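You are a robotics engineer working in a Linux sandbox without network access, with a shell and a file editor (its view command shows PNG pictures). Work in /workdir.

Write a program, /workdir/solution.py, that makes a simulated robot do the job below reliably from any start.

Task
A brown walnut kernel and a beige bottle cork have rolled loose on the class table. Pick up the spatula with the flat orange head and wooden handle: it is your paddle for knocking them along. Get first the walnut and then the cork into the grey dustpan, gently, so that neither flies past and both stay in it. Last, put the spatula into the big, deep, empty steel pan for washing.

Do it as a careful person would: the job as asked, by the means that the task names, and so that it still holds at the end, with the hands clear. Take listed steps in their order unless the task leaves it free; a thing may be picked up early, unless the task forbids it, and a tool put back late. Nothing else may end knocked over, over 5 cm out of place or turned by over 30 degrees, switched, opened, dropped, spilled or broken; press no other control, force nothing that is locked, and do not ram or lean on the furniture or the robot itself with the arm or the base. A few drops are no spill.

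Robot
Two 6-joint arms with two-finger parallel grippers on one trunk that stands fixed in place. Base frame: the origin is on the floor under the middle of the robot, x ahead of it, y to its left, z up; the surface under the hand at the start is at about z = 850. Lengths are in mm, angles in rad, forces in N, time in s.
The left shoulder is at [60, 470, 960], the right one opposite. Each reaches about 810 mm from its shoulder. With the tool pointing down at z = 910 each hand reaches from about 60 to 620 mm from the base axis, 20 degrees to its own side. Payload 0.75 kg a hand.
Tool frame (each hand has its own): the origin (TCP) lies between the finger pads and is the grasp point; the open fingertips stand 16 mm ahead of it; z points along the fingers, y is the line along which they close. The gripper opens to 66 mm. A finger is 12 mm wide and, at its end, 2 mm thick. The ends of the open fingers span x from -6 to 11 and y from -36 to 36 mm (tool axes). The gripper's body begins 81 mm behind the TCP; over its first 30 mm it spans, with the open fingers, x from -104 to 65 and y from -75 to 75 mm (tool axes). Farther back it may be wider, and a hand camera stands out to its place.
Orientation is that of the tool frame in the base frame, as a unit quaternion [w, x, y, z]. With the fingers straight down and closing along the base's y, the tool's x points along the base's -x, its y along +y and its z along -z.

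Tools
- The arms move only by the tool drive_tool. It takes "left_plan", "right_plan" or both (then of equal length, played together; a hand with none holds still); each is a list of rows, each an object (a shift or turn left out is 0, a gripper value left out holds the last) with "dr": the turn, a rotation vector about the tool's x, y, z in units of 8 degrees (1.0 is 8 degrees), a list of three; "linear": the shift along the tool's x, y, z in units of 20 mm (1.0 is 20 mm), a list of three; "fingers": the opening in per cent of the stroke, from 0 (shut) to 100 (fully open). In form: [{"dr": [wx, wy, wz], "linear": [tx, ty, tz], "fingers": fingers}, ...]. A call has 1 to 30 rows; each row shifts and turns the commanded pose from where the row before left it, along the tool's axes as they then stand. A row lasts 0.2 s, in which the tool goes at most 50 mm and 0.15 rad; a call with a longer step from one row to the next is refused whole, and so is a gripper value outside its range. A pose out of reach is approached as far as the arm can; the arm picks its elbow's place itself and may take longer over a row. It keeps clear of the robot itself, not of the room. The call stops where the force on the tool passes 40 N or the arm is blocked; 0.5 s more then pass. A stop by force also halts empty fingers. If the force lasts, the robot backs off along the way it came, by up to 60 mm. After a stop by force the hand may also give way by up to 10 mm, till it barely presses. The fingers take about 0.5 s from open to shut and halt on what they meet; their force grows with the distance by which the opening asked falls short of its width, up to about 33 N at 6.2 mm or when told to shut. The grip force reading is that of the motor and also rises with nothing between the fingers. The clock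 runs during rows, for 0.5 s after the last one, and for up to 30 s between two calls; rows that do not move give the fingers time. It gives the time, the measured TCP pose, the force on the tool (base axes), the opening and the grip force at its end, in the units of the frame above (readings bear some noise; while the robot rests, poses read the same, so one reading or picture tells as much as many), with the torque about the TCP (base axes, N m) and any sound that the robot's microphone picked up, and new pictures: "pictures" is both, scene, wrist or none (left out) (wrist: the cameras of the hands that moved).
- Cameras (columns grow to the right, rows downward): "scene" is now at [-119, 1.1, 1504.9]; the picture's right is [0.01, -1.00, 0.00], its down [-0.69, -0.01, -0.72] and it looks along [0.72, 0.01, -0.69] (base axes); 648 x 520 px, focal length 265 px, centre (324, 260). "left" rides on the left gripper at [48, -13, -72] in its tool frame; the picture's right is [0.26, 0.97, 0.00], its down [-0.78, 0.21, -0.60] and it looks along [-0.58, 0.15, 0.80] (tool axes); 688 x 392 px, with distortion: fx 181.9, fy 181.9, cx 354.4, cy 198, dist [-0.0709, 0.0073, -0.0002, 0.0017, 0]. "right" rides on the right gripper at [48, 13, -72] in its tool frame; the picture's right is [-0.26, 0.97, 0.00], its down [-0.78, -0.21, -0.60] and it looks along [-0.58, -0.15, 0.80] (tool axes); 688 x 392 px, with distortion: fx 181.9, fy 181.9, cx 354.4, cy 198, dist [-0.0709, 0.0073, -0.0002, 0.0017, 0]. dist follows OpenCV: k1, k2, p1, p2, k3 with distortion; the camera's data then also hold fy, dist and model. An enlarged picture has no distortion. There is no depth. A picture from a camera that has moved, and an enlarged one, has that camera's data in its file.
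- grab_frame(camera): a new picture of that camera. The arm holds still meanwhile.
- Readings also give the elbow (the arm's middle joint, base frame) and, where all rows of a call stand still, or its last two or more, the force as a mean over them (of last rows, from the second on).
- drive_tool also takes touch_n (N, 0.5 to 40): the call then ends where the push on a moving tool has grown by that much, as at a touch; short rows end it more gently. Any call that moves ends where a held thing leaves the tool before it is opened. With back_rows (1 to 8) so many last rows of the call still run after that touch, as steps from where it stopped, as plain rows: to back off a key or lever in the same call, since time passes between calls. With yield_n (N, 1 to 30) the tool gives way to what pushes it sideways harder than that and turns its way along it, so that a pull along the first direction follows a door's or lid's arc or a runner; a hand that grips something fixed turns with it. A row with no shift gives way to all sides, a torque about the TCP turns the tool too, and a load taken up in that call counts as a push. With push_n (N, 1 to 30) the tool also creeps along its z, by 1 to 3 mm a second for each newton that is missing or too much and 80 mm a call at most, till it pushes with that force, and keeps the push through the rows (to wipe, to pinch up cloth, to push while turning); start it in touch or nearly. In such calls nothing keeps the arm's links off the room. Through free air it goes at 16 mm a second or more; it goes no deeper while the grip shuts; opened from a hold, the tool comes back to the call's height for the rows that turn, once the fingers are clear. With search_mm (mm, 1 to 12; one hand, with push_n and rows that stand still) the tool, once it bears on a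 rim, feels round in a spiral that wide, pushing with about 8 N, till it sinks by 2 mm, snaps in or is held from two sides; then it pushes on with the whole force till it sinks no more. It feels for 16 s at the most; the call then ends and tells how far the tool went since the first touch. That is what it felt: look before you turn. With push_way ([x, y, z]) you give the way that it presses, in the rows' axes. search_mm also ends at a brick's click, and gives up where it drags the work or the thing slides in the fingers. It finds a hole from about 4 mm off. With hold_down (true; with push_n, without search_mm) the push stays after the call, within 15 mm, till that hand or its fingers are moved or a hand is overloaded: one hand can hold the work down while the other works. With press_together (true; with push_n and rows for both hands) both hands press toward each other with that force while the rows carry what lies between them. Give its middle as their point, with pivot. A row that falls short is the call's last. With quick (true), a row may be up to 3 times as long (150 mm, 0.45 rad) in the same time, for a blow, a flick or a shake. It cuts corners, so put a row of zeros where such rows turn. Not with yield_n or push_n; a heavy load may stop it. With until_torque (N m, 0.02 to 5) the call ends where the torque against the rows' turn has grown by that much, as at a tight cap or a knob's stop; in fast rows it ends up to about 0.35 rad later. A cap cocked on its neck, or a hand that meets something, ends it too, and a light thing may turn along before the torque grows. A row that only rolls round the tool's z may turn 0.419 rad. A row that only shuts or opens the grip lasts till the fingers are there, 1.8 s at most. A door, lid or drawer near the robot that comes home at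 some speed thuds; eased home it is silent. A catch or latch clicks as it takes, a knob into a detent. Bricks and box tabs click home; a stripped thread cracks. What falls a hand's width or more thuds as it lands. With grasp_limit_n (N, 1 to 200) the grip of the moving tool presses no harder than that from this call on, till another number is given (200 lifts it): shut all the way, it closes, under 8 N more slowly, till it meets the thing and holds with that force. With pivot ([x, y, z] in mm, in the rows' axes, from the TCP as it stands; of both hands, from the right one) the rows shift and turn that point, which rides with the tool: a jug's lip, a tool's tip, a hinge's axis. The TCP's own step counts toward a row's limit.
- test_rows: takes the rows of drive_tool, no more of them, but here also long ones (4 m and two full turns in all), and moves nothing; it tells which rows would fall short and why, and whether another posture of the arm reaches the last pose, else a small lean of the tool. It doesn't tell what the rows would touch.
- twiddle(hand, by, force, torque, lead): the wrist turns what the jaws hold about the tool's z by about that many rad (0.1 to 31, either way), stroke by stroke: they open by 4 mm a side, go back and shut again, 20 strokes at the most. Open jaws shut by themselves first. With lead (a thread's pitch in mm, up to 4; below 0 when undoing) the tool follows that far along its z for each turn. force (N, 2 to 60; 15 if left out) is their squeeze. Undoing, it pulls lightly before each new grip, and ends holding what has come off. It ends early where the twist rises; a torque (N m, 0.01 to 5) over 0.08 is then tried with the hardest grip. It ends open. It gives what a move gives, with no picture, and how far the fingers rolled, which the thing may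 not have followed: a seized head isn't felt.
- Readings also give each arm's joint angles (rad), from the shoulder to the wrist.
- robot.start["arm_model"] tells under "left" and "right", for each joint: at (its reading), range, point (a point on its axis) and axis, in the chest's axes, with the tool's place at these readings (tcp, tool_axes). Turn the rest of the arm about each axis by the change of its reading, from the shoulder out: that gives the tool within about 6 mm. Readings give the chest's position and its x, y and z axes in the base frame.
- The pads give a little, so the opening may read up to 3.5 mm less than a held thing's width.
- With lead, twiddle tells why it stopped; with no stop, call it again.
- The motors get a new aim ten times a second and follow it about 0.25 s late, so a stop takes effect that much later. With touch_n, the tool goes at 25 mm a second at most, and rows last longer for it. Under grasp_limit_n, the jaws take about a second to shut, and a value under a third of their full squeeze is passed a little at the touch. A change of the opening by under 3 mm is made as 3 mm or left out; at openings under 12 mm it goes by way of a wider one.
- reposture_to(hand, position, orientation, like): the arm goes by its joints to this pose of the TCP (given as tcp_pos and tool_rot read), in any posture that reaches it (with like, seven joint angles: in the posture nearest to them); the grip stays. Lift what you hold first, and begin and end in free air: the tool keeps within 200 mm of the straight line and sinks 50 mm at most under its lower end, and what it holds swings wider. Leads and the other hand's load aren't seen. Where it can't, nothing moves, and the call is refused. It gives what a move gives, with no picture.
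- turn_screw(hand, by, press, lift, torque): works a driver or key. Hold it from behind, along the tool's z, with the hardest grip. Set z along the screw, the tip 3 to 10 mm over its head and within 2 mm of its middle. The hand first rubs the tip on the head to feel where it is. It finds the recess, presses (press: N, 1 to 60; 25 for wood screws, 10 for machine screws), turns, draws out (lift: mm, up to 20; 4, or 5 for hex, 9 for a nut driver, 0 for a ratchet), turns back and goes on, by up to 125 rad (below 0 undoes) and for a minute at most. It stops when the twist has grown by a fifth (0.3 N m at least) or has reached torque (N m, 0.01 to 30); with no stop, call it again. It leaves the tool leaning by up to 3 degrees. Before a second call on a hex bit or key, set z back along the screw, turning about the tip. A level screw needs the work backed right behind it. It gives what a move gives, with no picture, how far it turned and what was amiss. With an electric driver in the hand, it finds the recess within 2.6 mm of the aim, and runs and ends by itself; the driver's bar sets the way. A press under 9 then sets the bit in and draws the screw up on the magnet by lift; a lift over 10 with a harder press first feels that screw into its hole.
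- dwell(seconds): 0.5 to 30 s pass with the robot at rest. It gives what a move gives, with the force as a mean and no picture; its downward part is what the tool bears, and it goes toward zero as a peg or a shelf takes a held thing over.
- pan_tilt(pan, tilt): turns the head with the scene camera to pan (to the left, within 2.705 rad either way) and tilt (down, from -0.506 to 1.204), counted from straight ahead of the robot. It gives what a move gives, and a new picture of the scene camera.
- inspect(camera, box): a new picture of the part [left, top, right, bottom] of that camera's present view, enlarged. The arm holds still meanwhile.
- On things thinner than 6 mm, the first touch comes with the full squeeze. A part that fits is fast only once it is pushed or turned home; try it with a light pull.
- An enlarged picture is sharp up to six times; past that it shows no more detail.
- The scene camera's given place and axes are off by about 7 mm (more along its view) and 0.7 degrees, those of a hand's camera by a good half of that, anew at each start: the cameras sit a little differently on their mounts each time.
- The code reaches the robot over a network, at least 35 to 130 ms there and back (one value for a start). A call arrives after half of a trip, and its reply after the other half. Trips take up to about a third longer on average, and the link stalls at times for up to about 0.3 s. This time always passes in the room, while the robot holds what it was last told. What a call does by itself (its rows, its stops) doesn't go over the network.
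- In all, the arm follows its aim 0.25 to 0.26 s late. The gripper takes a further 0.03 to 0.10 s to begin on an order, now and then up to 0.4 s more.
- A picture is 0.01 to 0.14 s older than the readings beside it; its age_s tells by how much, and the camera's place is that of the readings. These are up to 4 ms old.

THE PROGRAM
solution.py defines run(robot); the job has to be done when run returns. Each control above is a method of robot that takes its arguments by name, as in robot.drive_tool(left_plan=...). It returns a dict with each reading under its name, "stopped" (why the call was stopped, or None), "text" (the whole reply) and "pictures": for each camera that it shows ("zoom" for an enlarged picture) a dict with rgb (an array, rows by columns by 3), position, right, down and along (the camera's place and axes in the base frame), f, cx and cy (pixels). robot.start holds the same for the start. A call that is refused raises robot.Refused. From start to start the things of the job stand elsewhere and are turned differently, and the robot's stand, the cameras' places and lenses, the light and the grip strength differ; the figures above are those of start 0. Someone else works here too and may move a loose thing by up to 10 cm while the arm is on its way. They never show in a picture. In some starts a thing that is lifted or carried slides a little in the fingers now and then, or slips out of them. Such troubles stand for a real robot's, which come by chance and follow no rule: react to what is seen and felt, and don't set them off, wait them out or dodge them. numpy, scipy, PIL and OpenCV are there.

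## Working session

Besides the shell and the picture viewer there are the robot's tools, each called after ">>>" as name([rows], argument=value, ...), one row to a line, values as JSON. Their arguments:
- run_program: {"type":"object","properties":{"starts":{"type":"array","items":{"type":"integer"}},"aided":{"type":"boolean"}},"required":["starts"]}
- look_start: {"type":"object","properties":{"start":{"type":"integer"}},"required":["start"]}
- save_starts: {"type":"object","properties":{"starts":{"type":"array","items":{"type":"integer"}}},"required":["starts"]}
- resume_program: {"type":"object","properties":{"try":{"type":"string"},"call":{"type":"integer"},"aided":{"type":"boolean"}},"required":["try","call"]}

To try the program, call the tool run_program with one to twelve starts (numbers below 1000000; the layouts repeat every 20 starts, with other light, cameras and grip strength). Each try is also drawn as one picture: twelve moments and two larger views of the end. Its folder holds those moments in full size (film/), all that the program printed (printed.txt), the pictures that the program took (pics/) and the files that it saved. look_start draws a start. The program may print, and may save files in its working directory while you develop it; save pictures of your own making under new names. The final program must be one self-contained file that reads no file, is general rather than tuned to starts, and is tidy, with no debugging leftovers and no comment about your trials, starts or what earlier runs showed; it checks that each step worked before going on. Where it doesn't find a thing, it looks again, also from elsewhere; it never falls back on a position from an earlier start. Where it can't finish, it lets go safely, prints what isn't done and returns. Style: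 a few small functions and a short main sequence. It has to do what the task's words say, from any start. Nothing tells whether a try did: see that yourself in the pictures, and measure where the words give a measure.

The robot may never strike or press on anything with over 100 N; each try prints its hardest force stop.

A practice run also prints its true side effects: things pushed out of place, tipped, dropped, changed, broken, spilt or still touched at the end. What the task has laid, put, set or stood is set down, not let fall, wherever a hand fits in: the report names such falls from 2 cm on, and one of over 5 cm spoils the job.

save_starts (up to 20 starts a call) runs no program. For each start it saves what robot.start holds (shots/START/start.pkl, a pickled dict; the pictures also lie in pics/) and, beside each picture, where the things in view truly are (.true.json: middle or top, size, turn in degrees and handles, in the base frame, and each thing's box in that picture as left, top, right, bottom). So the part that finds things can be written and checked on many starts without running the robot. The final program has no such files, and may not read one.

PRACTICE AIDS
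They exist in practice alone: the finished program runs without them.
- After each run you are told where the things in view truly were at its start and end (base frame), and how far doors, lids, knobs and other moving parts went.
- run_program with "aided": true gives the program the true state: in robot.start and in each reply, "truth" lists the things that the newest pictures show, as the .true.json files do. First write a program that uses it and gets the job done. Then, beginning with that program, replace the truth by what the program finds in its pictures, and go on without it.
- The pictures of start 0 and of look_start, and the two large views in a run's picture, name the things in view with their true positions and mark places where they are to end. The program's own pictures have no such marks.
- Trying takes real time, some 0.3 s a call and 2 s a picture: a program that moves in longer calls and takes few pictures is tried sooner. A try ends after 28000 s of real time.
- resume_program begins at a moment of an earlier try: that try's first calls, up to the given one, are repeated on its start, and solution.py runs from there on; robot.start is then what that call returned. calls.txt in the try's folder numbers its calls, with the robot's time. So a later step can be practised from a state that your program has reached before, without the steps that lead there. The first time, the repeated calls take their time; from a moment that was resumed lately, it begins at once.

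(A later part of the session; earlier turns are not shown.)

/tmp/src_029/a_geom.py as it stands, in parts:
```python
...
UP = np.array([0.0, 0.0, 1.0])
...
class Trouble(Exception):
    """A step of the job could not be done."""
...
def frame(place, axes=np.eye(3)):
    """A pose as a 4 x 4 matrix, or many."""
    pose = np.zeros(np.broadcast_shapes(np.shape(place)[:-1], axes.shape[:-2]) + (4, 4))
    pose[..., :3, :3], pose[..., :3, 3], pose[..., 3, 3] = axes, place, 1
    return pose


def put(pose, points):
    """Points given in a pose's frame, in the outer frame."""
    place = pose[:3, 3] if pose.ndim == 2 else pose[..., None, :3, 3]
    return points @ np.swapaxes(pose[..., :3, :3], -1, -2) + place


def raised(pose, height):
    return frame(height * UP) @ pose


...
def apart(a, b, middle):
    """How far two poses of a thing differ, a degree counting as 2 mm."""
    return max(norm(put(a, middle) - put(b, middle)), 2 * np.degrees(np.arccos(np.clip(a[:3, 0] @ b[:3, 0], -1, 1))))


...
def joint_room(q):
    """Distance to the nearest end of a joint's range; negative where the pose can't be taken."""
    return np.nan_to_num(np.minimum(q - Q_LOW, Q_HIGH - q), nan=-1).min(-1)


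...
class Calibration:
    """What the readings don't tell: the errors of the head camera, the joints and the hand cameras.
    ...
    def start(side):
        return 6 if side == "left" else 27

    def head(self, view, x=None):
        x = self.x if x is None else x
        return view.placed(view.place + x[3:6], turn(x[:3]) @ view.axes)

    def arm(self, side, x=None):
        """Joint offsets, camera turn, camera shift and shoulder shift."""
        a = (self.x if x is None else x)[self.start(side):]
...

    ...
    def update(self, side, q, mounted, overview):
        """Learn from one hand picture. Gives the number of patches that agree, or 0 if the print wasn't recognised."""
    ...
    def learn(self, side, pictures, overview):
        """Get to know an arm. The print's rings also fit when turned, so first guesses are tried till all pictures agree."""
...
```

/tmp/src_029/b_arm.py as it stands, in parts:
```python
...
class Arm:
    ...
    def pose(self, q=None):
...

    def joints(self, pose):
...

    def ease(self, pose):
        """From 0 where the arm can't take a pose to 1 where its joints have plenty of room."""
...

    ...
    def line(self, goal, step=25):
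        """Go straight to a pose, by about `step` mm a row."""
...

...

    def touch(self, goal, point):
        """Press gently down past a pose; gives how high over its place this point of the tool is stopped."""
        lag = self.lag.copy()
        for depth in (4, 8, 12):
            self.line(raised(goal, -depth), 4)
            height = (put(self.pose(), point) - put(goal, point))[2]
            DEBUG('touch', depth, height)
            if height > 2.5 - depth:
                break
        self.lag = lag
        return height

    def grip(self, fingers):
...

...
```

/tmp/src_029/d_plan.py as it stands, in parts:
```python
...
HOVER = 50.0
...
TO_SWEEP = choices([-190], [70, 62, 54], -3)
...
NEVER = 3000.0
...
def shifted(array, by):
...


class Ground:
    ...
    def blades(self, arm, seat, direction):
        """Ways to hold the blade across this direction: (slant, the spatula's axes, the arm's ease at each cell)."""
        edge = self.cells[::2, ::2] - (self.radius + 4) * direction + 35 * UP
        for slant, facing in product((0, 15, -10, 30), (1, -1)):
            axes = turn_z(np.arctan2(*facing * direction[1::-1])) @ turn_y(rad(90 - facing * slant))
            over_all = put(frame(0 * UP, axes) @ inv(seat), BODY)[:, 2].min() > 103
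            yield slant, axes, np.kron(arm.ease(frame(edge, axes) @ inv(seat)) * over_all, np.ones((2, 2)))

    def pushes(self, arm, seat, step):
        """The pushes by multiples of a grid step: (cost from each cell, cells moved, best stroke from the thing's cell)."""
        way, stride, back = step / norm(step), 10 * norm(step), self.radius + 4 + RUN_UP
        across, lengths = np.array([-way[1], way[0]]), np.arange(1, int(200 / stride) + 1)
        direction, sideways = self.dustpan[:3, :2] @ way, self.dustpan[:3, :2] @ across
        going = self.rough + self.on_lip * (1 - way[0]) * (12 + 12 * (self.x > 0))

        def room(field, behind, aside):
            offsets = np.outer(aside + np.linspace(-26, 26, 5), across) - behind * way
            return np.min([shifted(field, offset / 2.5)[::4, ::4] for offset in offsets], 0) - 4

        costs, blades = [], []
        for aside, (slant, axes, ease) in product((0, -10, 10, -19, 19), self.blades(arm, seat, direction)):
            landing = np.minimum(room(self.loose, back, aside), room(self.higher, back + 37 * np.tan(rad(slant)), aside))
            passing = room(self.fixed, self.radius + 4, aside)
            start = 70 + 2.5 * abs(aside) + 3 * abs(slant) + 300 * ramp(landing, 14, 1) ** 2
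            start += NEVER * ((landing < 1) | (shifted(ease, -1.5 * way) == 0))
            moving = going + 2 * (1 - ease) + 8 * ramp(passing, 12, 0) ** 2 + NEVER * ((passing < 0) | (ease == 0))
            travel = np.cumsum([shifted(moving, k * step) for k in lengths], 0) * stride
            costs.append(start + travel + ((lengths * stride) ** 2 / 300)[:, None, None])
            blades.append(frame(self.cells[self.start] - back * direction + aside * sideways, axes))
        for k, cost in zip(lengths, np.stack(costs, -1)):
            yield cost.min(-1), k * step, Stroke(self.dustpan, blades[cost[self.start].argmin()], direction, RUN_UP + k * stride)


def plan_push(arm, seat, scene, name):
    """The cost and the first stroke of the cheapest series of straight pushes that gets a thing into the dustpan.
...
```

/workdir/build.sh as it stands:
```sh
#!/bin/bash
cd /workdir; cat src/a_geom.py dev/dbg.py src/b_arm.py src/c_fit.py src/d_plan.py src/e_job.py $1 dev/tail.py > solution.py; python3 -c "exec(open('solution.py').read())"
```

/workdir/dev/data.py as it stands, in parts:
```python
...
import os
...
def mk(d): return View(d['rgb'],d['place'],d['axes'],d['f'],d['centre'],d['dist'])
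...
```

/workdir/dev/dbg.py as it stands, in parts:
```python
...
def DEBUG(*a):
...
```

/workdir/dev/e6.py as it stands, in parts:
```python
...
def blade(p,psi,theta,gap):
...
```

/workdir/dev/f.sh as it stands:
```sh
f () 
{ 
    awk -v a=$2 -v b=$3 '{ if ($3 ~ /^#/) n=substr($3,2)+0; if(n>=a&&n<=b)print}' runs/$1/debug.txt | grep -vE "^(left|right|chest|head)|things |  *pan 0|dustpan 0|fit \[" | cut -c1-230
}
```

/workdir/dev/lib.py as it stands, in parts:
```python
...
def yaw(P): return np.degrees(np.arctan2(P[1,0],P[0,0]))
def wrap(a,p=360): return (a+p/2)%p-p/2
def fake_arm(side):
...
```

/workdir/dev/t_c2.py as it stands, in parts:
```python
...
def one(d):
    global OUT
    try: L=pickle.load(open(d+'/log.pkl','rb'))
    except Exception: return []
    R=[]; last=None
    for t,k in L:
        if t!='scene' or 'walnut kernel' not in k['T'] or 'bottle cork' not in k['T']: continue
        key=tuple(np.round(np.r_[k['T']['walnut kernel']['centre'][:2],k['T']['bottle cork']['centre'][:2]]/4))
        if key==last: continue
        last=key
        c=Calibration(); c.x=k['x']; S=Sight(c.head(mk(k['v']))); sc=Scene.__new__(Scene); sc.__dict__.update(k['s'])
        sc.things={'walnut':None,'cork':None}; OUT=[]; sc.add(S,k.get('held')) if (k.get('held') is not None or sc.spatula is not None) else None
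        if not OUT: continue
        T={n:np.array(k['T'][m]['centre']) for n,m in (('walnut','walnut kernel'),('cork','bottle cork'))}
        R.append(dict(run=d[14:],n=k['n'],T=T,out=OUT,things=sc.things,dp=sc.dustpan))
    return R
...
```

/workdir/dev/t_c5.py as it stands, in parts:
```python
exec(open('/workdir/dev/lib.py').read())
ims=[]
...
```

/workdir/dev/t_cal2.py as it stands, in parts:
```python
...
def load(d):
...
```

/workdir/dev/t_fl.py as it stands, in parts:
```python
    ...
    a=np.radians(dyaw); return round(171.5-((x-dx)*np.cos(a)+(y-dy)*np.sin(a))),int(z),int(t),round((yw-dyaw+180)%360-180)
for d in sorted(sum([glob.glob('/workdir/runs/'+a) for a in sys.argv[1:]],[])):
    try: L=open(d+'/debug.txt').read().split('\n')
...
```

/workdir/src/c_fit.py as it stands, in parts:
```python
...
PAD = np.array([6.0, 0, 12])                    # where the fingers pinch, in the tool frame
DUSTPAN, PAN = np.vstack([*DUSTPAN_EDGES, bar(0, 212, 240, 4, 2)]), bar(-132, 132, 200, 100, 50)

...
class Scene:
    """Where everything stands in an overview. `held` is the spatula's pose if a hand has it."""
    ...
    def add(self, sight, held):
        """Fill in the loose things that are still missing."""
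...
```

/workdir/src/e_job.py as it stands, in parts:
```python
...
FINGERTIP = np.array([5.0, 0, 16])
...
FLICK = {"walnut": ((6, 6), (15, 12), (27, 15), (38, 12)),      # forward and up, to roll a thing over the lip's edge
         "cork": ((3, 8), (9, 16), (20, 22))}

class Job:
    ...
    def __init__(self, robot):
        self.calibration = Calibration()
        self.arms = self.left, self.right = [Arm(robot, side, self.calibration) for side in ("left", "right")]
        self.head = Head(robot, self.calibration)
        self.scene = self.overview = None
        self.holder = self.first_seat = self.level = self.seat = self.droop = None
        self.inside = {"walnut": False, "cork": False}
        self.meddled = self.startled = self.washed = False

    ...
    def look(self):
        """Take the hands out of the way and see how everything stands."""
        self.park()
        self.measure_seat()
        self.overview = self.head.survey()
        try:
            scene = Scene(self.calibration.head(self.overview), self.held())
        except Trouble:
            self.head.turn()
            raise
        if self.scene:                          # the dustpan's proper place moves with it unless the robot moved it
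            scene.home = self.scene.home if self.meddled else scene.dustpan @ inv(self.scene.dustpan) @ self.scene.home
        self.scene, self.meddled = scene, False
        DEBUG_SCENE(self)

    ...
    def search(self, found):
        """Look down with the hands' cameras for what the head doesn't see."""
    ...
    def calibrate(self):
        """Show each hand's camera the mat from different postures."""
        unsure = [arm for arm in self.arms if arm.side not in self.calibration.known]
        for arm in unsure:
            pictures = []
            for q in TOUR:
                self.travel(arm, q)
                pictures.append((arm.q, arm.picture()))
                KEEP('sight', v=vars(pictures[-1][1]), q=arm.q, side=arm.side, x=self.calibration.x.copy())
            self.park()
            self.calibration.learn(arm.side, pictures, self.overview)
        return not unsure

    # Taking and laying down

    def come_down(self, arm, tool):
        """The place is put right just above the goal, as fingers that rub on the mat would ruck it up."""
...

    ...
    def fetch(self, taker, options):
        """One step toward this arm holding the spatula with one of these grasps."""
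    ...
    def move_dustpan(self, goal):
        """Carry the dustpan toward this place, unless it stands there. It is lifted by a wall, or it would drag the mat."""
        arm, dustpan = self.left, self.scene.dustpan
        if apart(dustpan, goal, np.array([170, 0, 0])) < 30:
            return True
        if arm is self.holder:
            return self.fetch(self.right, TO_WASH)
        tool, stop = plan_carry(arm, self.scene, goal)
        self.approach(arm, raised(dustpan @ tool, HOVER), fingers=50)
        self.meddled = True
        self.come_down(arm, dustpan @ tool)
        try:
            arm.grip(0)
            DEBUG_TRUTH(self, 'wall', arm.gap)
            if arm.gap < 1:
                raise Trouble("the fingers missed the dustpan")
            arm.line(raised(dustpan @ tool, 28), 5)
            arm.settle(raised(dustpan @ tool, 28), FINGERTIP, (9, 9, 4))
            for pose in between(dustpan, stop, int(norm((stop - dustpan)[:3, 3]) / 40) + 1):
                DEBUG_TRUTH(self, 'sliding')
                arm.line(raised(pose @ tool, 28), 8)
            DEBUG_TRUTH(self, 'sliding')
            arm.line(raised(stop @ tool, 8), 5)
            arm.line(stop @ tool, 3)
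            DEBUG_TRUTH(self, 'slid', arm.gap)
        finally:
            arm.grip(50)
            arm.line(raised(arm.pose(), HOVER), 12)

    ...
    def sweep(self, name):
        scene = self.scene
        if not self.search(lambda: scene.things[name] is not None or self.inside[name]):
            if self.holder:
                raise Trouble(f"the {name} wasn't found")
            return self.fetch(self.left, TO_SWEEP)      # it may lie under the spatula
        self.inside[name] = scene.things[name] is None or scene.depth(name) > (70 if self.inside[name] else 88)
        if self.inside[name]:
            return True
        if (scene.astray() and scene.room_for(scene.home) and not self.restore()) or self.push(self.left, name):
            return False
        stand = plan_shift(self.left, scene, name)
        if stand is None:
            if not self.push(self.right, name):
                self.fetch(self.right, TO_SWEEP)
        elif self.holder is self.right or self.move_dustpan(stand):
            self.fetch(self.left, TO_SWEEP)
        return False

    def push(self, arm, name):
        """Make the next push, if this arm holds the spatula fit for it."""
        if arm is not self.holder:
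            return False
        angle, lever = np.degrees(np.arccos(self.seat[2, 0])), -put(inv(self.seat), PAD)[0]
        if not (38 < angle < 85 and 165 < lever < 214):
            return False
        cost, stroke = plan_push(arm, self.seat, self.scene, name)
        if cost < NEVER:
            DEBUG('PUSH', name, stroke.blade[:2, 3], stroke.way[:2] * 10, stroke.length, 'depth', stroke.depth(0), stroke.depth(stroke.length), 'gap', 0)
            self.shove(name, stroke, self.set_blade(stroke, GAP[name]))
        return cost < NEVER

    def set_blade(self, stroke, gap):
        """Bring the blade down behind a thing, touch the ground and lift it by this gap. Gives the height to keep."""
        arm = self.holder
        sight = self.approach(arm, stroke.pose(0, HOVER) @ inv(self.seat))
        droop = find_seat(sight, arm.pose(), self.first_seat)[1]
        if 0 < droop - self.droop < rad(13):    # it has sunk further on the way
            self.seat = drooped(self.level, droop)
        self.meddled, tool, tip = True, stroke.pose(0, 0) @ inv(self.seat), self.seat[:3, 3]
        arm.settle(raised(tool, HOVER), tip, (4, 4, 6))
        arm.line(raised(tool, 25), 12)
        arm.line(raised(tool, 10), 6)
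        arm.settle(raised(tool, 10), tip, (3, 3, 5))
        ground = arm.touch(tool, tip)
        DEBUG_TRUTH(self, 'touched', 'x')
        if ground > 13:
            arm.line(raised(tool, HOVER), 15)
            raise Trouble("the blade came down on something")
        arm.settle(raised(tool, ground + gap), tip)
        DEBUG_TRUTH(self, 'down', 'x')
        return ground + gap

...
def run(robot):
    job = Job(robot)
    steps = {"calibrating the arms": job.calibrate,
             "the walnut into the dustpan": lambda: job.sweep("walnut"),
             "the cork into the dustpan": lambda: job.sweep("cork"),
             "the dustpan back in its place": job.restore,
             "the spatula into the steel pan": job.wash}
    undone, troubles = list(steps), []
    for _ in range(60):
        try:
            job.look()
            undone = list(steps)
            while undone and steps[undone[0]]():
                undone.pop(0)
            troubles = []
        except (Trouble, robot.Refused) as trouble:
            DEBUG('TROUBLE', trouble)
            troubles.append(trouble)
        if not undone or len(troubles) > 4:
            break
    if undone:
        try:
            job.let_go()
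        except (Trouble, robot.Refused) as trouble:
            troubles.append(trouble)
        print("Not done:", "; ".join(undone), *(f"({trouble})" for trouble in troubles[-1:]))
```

View /tmp/v.png

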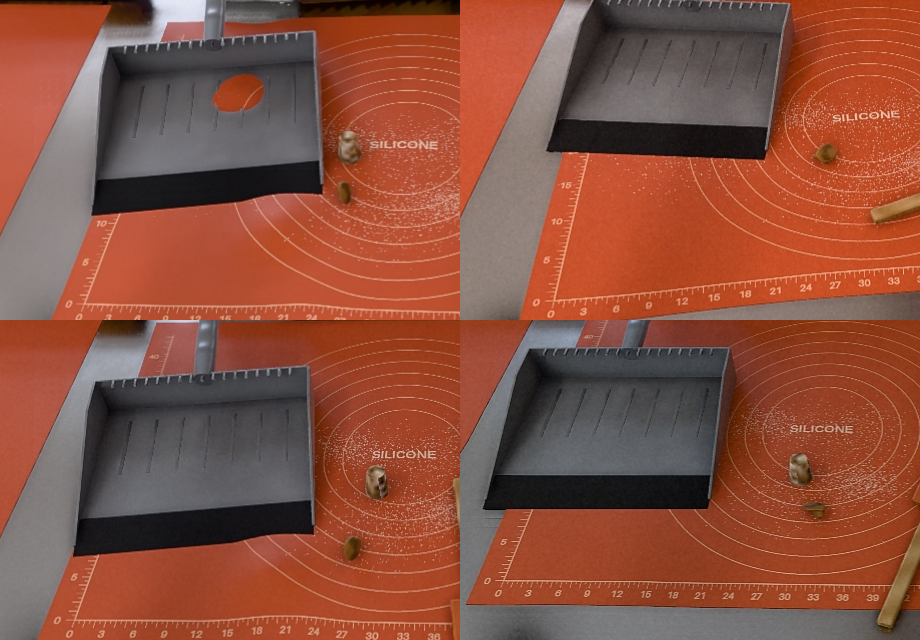

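```bash
cd /workdir && cat > dev/t_home.py <<'E'
exec(open('/workdir/dev/lib.py').read())
for d in sorted(sum([glob.glob('/workdir/runs/'+a) for a in sys.argv[1:]],[])):
    L=pickle.load(open(d+'/log.pkl','rb')); S=[k for t,k in L if t=='scene']; t0=S[0]['T']['dustpan']; o=[]
    for k in S:
        s=k['s']; t=k['T']['dustpan']; M=np.array([170,0,0])
        est=put(s['dustpan'],M)[:2]-put(s['home'],M)[:2]; tr=np.array(t['centre'][:2])-t0['centre'][:2]
        o.append((norm(est-tr),wrap(yaw(s['dustpan'])-yaw(s['home'])-t['yaw']+t0['yaw']),norm(tr),apart(s['dustpan'],s['home'],M),norm(est)))
    o=np.array(o); print(d[14:],'maxerr %.0f lasterr %.0f yawerr %.1f | end true %.0f est %.0f apart %.0f'%(o[:,0].max(),o[-1,0],np.abs(o[:,1]).max(),o[-1,2],o[-1,4],o[-1,3]))
E
python3 dev/t_home.py '02[89]*' '030*'
```

```text
028_start325 maxerr 9 lasterr 7 yawerr 2.9 | end true 10 est 3 apart 3
028_start327 maxerr 2 lasterr 1 yawerr 0.9 | end true 4 est 4 apart 4
028_start328 maxerr 11 lasterr 9 yawerr 4.4 | end true 92 est 98 apart 98
028_start329 maxerr 3 lasterr 3 yawerr 1.3 | end true 6 est 6 apart 6
028_start331 maxerr 7 lasterr 7 yawerr 0.1 | end true 6 est 2 apart 2
028_start334 maxerr 3 lasterr 3 yawerr 0.6 | end true 4 est 5 apart 5
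028_start335 maxerr 6 lasterr 5 yawerr 0.9 | end true 3 est 5 apart 5
028_start338 maxerr 2 lasterr 0 yawerr 1.9 | end true 4 est 4 apart 4
029_start340 maxerr 3 lasterr 3 yawerr 0.8 | end true 25 est 24 apart 24
029_start341 maxerr 3 lasterr 3 yawerr 0.9 | end true 7 est 9 apart 9
029_start342 maxerr 3 lasterr 3 yawerr 1.0 | end true 7 est 10 apart 10
029_start343 maxerr 3 lasterr 3 yawerr 0.7 | end true 26 est 26 apart 26
029_start344 maxerr 9 lasterr 9 yawerr 0.9 | end true 21 est 30 apart 30
029_start346 maxerr 3 lasterr 3 yawerr 2.4 | end true 9 est 12 apart 12
029_start348 maxerr 2 lasterr 0 yawerr 0.4 | end true 83 est 83 apart 83
029_start350 maxerr 9 lasterr 9 yawerr 0.9 | end true 7 est 10 apart 10
029_start352 maxerr 2 lasterr 0 yawerr 0.6 | end true 4 est 4 apart 4
029_start353 maxerr 5 lasterr 4 yawerr 1.0 | end true 1 est 4 apart 4
029_start356 maxerr 1 lasterr 1 yawerr 0.6 | end true 16 est 17 apart 17
029_start359 maxerr 5 lasterr 5 yawerr 2.3 | end true 21 est 19 apart 19
030_start341 maxerr 5 lasterr 5 yawerr 0.7 | end true 23 est 28 apart 28
030_start344 maxerr 8 lasterr 8 yawerr 2.3 | end true 13 est 5 apart 5
030_start348 maxerr 3 lasterr 3 yawerr 0.7 | end true 4 est 4 apart 4
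030_start400 maxerr 4 lasterr 4 yawerr 1.0 | end true 11 est 13 apart 13
030_start402 maxerr 13 lasterr 11 yawerr 4.5 | end true 11 est 6 apart 6
030_start405 maxerr 4 lasterr 4 yawerr 0.6 | end true 213 est 210 apart 210
030_start407 maxerr 3 lasterr 2 yawerr 0.6 | end true 2 est 4 apart 4
030_start410 maxerr 5 lasterr 4 yawerr 0.6 | end true 22 est 25 apart 25
030_start413 maxerr 4 lasterr 3 yawerr 1.9 | end true 5 est 3 apart 3
030_start415 maxerr 8 lasterr 7 yawerr 1.3 | end true 11 est 5 apart 5
030_start417 maxerr 3 lasterr 1 yawerr 1.4 | end true 6 est 5 apart 5
030_start418 maxerr 6 lasterr 5 yawerr 0.9 | end true 9 est 4 apart 4
```

```bash
cd /workdir && for d in runs/02[3489]_* runs/030_*; do n=$(grep -cE "(walnut|cork) None" $d/debug.txt); [ $n -gt 0 ] && echo $d $n $(grep -E "(walnut|cork) None" $d/debug.txt | head -1 | cut -c10-150); done; grep -E "walnut \[" runs/030_start344/debug.txt | tail -1;  grep -E "walnut \[" runs/030_start410/debug.txt | tail -1
```

```text
runs/024_start328 7 #331 walnut None (495 288 10 y128 t38) cork None (517 289 16 y-164 t97)
runs/024_start329 5 #61 walnut [341.4 157.1] in dp [ -39. -192.2] (339 161 4 y-18 t23) cork None (330 75 14 y96 t0)
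runs/029_start348 7 #294 walnut [519.5 268.9] in dp [97. 77.5] (520 266 10 y138 t38) cork None (651 279 15 y33 t0)
runs/030_start402 5 #490 walnut None (1068 2435 -845 y-59 t169) cork None (359 1843 11 y-135 t96)
3626  938 #606        walnut [510.5 222.3] in dp [  90.6 -100.7] (508 222 9 y76 t18) cork [506.4 258.3] in dp [ 88.1 -64.6] (506 258 16 y-86 t97)
2487  688 #369        walnut [535.4 142.9] in dp [ 95.4 -39.6] (536 148 10 y-75 t168) cork [548.8 106.9] in dp [103.4 -77.2] (550 112 16 y102 t97)
```

```bash
cd /workdir && cp -r src /tmp/src_030 && python3 - <<'E'
def edit(f,*pairs):
    s=open(f).read()
    for a,b in pairs:
        assert s.count(a)==1,(f,a)
        s=s.replace(a,b)
    open(f,'w').write(s)
edit('src/b_arm.py',('''    def touch(self, goal, point):
        """Press gently down past a pose; gives how high over its place this point of the tool is stopped."""
        lag = self.lag.copy()
        for depth in (4, 8, 12):
            self.line(raised(goal, -depth), 4)
            height = (put(self.pose(), point) - put(goal, point))[2]
            DEBUG('touch', depth, height)
            if height > 2.5 - depth:
                break
''','''    def lower(self, goal, point, heights, slack=2.5):
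        """Go down by these heights over a pose till the tool is held up. Gives the height of this point over its place."""
        lag = self.lag.copy()
        for aim in heights:
            self.line(raised(goal, aim), 4)
            height = (put(self.pose(), point) - put(goal, point))[2]
            DEBUG('touch', aim, height)
            if height > aim + slack:
                break
'''))
edit('src/d_plan.py',('''(self.radius + 4) * direction + 35 * UP''','''(self.radius + 4) * direction + 45 * UP'''),
('''            start += NEVER * ((landing < 1) | (shifted(ease, -1.5 * way) == 0))
''','''            start += NEVER * ((landing < 1) | (shifted(ease, -1.5 * way) == 0))
            blades.append(frame(self.cells[self.start] - back * direction + aside * sideways, axes))
            start[self.start] += NEVER * (arm.ease(frame(np.outer([0, HOVER + 8], UP)) @ blades[-1] @ inv(seat)).min() == 0)
'''),('''            blades.append(frame(self.cells[self.start] - back * direction + aside * sideways, axes))
        for k, cost''','''        for k, cost'''))
edit('src/e_job.py',('''"cork": ((3, 8), (9, 16), (20, 22))}''','''"cork": ((3, 8), (9, 16), (19, 21), (28, 22))}'''),
('''ground = arm.touch(tool, tip)''','''ground = arm.lower(tool, tip, (-4, -8, -12))'''),
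('''            arm.line(raised(stop @ tool, 8), 5)
            arm.line(stop @ tool, 3)
''','''            arm.lower(stop @ tool, FINGERTIP, (20, 14, 9, 3.5), 3.5)      # it may have slid down, and must not be pressed on
'''),
('''        if apart(dustpan, goal, np.array([170, 0, 0])) < 30:''','''        if apart(dustpan, goal, DUSTPAN_MIDDLE) < 35:'''),
('''        if self.scene:                          # the dustpan's proper place moves with it unless the robot moved it
            scene.home = self.scene.home if self.meddled else scene.dustpan @ inv(self.scene.dustpan) @ self.scene.home
''','''        if self.scene:                          # the dustpan's proper place moves with it where someone else has moved it
            moved = not self.meddled and apart(scene.dustpan, self.scene.dustpan, DUSTPAN_MIDDLE) > 15
            scene.home = scene.dustpan @ inv(self.scene.dustpan) @ self.scene.home if moved else self.scene.home
'''),
('''            self.calibration.learn(arm.side, pictures, self.overview)
        return not unsure''','''            self.calibration.learn(arm.side, pictures, self.overview)
        if unsure:
            self.scene = None                   # it was measured with the errors in it
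        return not unsure'''),
('''        self.meddled = True
        self.come_down(arm, dustpan @ tool)''','''        self.meddled, self.hidden = True, set()
        self.come_down(arm, dustpan @ tool)'''),
('''        self.inside = {"walnut": False, "cork": False}
''','''        self.inside, self.hidden, self.troubles = {"walnut": False, "cork": False}, set(), []
'''),
('''        if not self.search(lambda: scene.things[name] is not None or self.inside[name]):
            if self.holder:
                raise Trouble(f"the {name} wasn't found")
            return self.fetch(self.left, TO_SWEEP)      # it may lie under the spatula
        self.inside[name] = scene.things[name] is None or scene.depth(name) > (70 if self.inside[name] else 88)
''','''        if scene.things[name] is None and self.inside[name]:        # behind a wall of the dustpan: one look for it will do
            if name in self.hidden:
                return True
            self.hidden.add(name)
        if not self.search(lambda: scene.things[name] is not None):
            if self.inside[name]:
                print(f"Not sure: the {name} was seen in the dustpan, but doesn't show any more")
                return True
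            if self.holder:
                raise Trouble(f"the {name} wasn't found")
            return self.fetch(self.left, TO_SWEEP)      # it may lie under the spatula
        self.inside[name] = scene.depth(name) > (70 if self.inside[name] else 88)
'''),
('''        """Make the next push, if this arm holds the spatula fit for it."""
        if arm is not self.holder:''','''        """Make the next push, if this arm holds the spatula fit for it and hasn't failed twice running with this grip."""
        if arm is not self.holder or len(self.troubles) > 1:'''),
('''    undone, troubles = list(steps), []
''','''    undone, troubles = list(steps), job.troubles
'''),('''            troubles = []
        except''','''            troubles.clear()
        except'''))
edit('src/c_fit.py',('''DUSTPAN, PAN = np.vstack''','''DUSTPAN_MIDDLE = np.array([170.0, 0, 0])        # with its grip
DUSTPAN, PAN = np.vstack'''))
E
./build.sh; cat > /tmp/a.py <<'E'
exec(open('/workdir/dev/lib.py').read())
L=pickle.load(open('runs/024_start328/log.pkl','rb')); k=[k for t,k in L if t=='scene' and k['n']==331][0]
c=Calibration(); c.x=k['x']; sc=Scene(c.head(mk(k['v'])),k['held']); print(sc.things,sc.near,sc.dustpan[:2,3],k['T']['dustpan']['centre'])
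cv2.imwrite('/tmp/v.png',k['v']['rgb'][...,::-1])
for run,ns in (('030_start405',(98,299,374,377)),('030_start410',(128,180)),('030_start417',(161,))):
    L=pickle.load(open(f'runs/{run}/log.pkl','rb'))
    for n in ns:
        k=[k for t,k in L if t=='scene' and k['n']==n][0]; st=[k for t,k in L if t=='seat' and k['n']<=n][-1]
        sc=Scene.__new__(Scene); sc.__dict__.update(k['s']); a=fake_arm('left'); a.calibration.x=k['x']
        name='walnut' if sc.depth('walnut')<70 else 'cork'; t=time.time()
        cost,s=plan_push(a,st['seat'],sc,name)
        print(run,n,name,round(cost),s.blade[:2,3],s.way[:2]*10,round(s.length),[np.degrees(joint_room(a.joints(s.pose(x,h)@inv(st['seat'])))).round(1) for x,h in((0,50),(0,0),(s.length,50))],round(time.time()-t,1))
E
python3 /tmp/a.py
```

```text
dustpan 0.66
pan 0.41
things 6.5 1.91 1.83 [13.6 50.1 67.8] [np.float32(0.3038217), np.float64(0.0006191950464395912)] [513.2 295.3] 1.1
{'walnut': array([492.8, 288.5, 851. ]), 'cork': array([516.6, 295.5, 851. ])} 408.0 [618.2 343.4] [447.0, 350.0, 883.0]
030_start405 98 walnut 867 [592.5  63.5] [-4.2  9.1] 35 [np.float64(32.3), np.float64(28.8), np.float64(33.0)] 1.9
030_start405 299 cork 813 [512.   85.4] [9.5 3.2] 102 [np.float64(33.4), np.float64(31.3), np.float64(28.5)] 2.0
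030_start405 374 cork 457 [624.1 186.7] [-3.2  9.5] 58 [np.float64(16.7), np.float64(30.2), np.float64(29.8)] 1.9
030_start405 377 cork 457 [623.8 186.6] [-3.2  9.5] 58 [np.float64(16.6), np.float64(30.1), np.float64(29.7)] 1.9
030_start410 128 cork 1033 [574.2 -55.8] [-5.7  8.3] 35 [np.float64(7.1), np.float64(11.9), np.float64(11.5)] 2.0
030_start410 180 cork 829 [587.1 -40.7] [-9.5  3.3] 170 [np.float64(25.9), np.float64(24.5), np.float64(38.2)] 1.9
030_start417 161 cork 887 [549.    6.3] [-9.9  1.3] 83 [np.float64(30.4), np.float64(29.0), np.float64(41.9)] 1.9
```

```bash
cd /workdir && . dev/f.sh; f 030_start410 180 186 | grep -v things| cut -c1-170;  f 030_start405 299 322 | grep -v things | cut -c1-170; f 030_start405 98 102 | grep -v things | cut -c1-170
```

```text
1318  390 #180 SCENE dp [602.3 194.3] 8 (600 200 32 y-172 t0) pan [ 591.5 -451.4] 110 (596 -445 50 y-70 t0) sp None (460 633 265 y91 t22)
1318  390 #180        walnut [531.6 144.5] in dp [ 94.9 -40.1] (532 149 10 y-77 t168) cork [556.9 -30.2] in dp [  96.9 -216.6] (559 -27 14 y60 t0)
1320  390 #180 PUSH cork [587.1 -40.7] [-9.5  3.3] 169.52 depth -inf -inf gap 0
1320  390 #180 travel left [  52.   49.   28.  -41.   50. -135.] 0.39
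1352  404 #183 sight left 44 48 0.3
1356  404 #184 bared [0.0, 0.0, 0.0, 0.0]
1356  404 #184 seat fit 8.81 [ 0.9 -0.7  1.9] 0.05 match 1.0
1356  404 #184 TROUBLE the left arm can't reach that far
1356  404 #184 travel left [-14.  16.  50.   0. 114.  76.] 0.39
2001  547 #299 SCENE dp [401.4 290.6] 172 (396 292 32 y-8 t0) pan [ 652.1 -334.9] -167 (648 -331 50 y-167 t0) sp None (462 635 247 y88 t29)
2001  547 #299        walnut [471.3 217.2] in dp [92.  62.8] (465 218 9 y55 t17) cork [542.3  95.5] in dp [  4.5 173.3] (538 95 14 y127 t0)
2003  547 #299 PUSH cork [512.   85.4] [9.5 3.2] 102.44 depth -inf -inf gap 0
2003  547 #299 travel left [  58.   36.   48.  -57.   84. -101.] 0.36
2063  563 #302 sight left 139 142 0.4
2068  563 #303 bared [0.0, 0.0, 0.0, 0.0]
2068  563 #303 seat fit 15.43 [-1.1 -0.1  2.8] -0.53 match 1.0
2090  569 #307 touch 4 0.41
2093  569 #308     touched x tip [516.3  84.2] low 0.2 true 0 cerr [ 4.7 -0.4 -0.1] W (465 218 9 y55 t17) C (538 95 14 y127 t0) D (396 292 32 y-8 t0)
2117  573 #314     down x tip [512.8  85.7] low 7.3 true 7 cerr [ 4.8  0.1 -0.1] W (465 218 9 y55 t17) C (538 95 14 y127 t0) D (396 292 32 y-8 t0)
2170  580 #319     d-999 cork tip [608.2 116.9] low 6.8 true 6 cerr [5.2 0.1 0.3] W (466 218 9 y55 t17) C (618 128 15 y136 t0) D (396 292 32 y-8 t0)
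2177  581 #320 TROUBLE the left arm can't reach that far
2177  581 #320 travel left [-14.  16.  50.   0. 114.  76.] 0.46
 795  227 #98 SCENE dp [412.6 274.9] 178 (408 276 32 y-2 t0) pan [ 651.5 -333.7] -167 (648 -331 50 y-167 t0) sp None (461 636 269 y88 t21)
 795  227 #98        walnut [579.6  91.7] in dp [ -1.9 177.2] (577 93 5 y109 t18) cork [532.6  40.9] in dp [ 43.4 229.6] (529 40 14 y131 t0)
 798  227 #98 PUSH walnut [578.6  60.7] [ 0.4 10. ] 33.0 depth -inf -inf gap 0
 798  227 #98 travel left [ 21.  54.  21.  64.  81. 113.] 0.25
 831  239 #100 sight left 63 68 6.8
 836  239 #101 bared [0.0, 0.0, 0.0, 0.0]
 836  239 #101 seat fit 6.01 [10.5  0.1  0.7] -0.01 match 1.0
 836  239 #101 TROUBLE the left arm can't reach that far
 836  239 #101 travel left [-14.  16.  50.   0. 114.  76.] 0.27
```

```bash
cd /workdir && python3 - <<'E'
s=open('src/d_plan.py').read()
a='''            start[self.start] += NEVER * (arm.ease(frame(np.outer([0, HOVER + 8], UP)) @ blades[-1] @ inv(seat)).min() == 0)
'''
b='''            reach = arm.ease(frame(np.outer([0, HOVER + 8], UP)) @ blades[-1] @ inv(seat)).min()
            start[self.start] += 150 * (1 - reach) + NEVER * (reach == 0)
'''
assert a in s; open('src/d_plan.py','w').write(s.replace(a,b))
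E
./build.sh; python3 /tmp/a.py | tail -7 | sed 's/np.float64//g'; head -20 dev/t_shift.py
```

```text
030_start405 98 walnut 867 [592.5  63.5] [-4.2  9.1] 35 [(32.3), (28.8), (33.0)] 1.7
030_start405 299 cork 813 [512.   85.4] [9.5 3.2] 102 [(33.4), (31.3), (28.5)] 1.7
030_start405 374 cork 458 [633.1 191.4] [-6.  8.] 41 [(31.8), (38.6), (37.5)] 1.8
030_start405 377 cork 459 [632.9 191.3] [-6.  8.] 41 [(31.6), (38.4), (37.3)] 1.7
030_start410 128 cork 1128 [574.2 -55.8] [-5.7  8.3] 35 [(7.1), (11.9), (11.5)] 1.8
030_start410 180 cork 829 [587.1 -40.7] [-9.5  3.3] 170 [(25.9), (24.5), (38.2)] 1.9
030_start417 161 cork 887 [549.    6.3] [-9.9  1.3] 83 [(30.4), (29.0), (41.9)] 2.0
exec(open('/workdir/dev/lib.py').read())
DEBUG=lambda *a:None
arm=fake_arm('left')
for s in range(20):
    sc=true_scene(s); sc.home=sc.dustpan; t=time.time(); st=plan_shift(arm,sc,'walnut')
    print(s,None if st is None else (inv(sc.dustpan)@st)[0,3].round(),round(time.time()-t),end=' | ',flush=True)
```

```bash
cd /workdir && python3 dev/t_shift.py
```

```text
0 0.0 7 | 1 0.0 3 | 2 0.0 7 | 3 0.0 3 | 4 0.0 3 | 5 200.0 22 | 6 0.0 11 | 7 160.0 19 | 8 80.0 12 | 9 0.0 4 | 10 0.0 4 | 11 0.0 4 | 12 0.0 5 | 13 200.0 24 | 14 0.0 8 | 15 120.0 16 | 16 0.0 8 | 17 120.0 15 | 18 120.0 15 | 19 0.0 12 | 
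```

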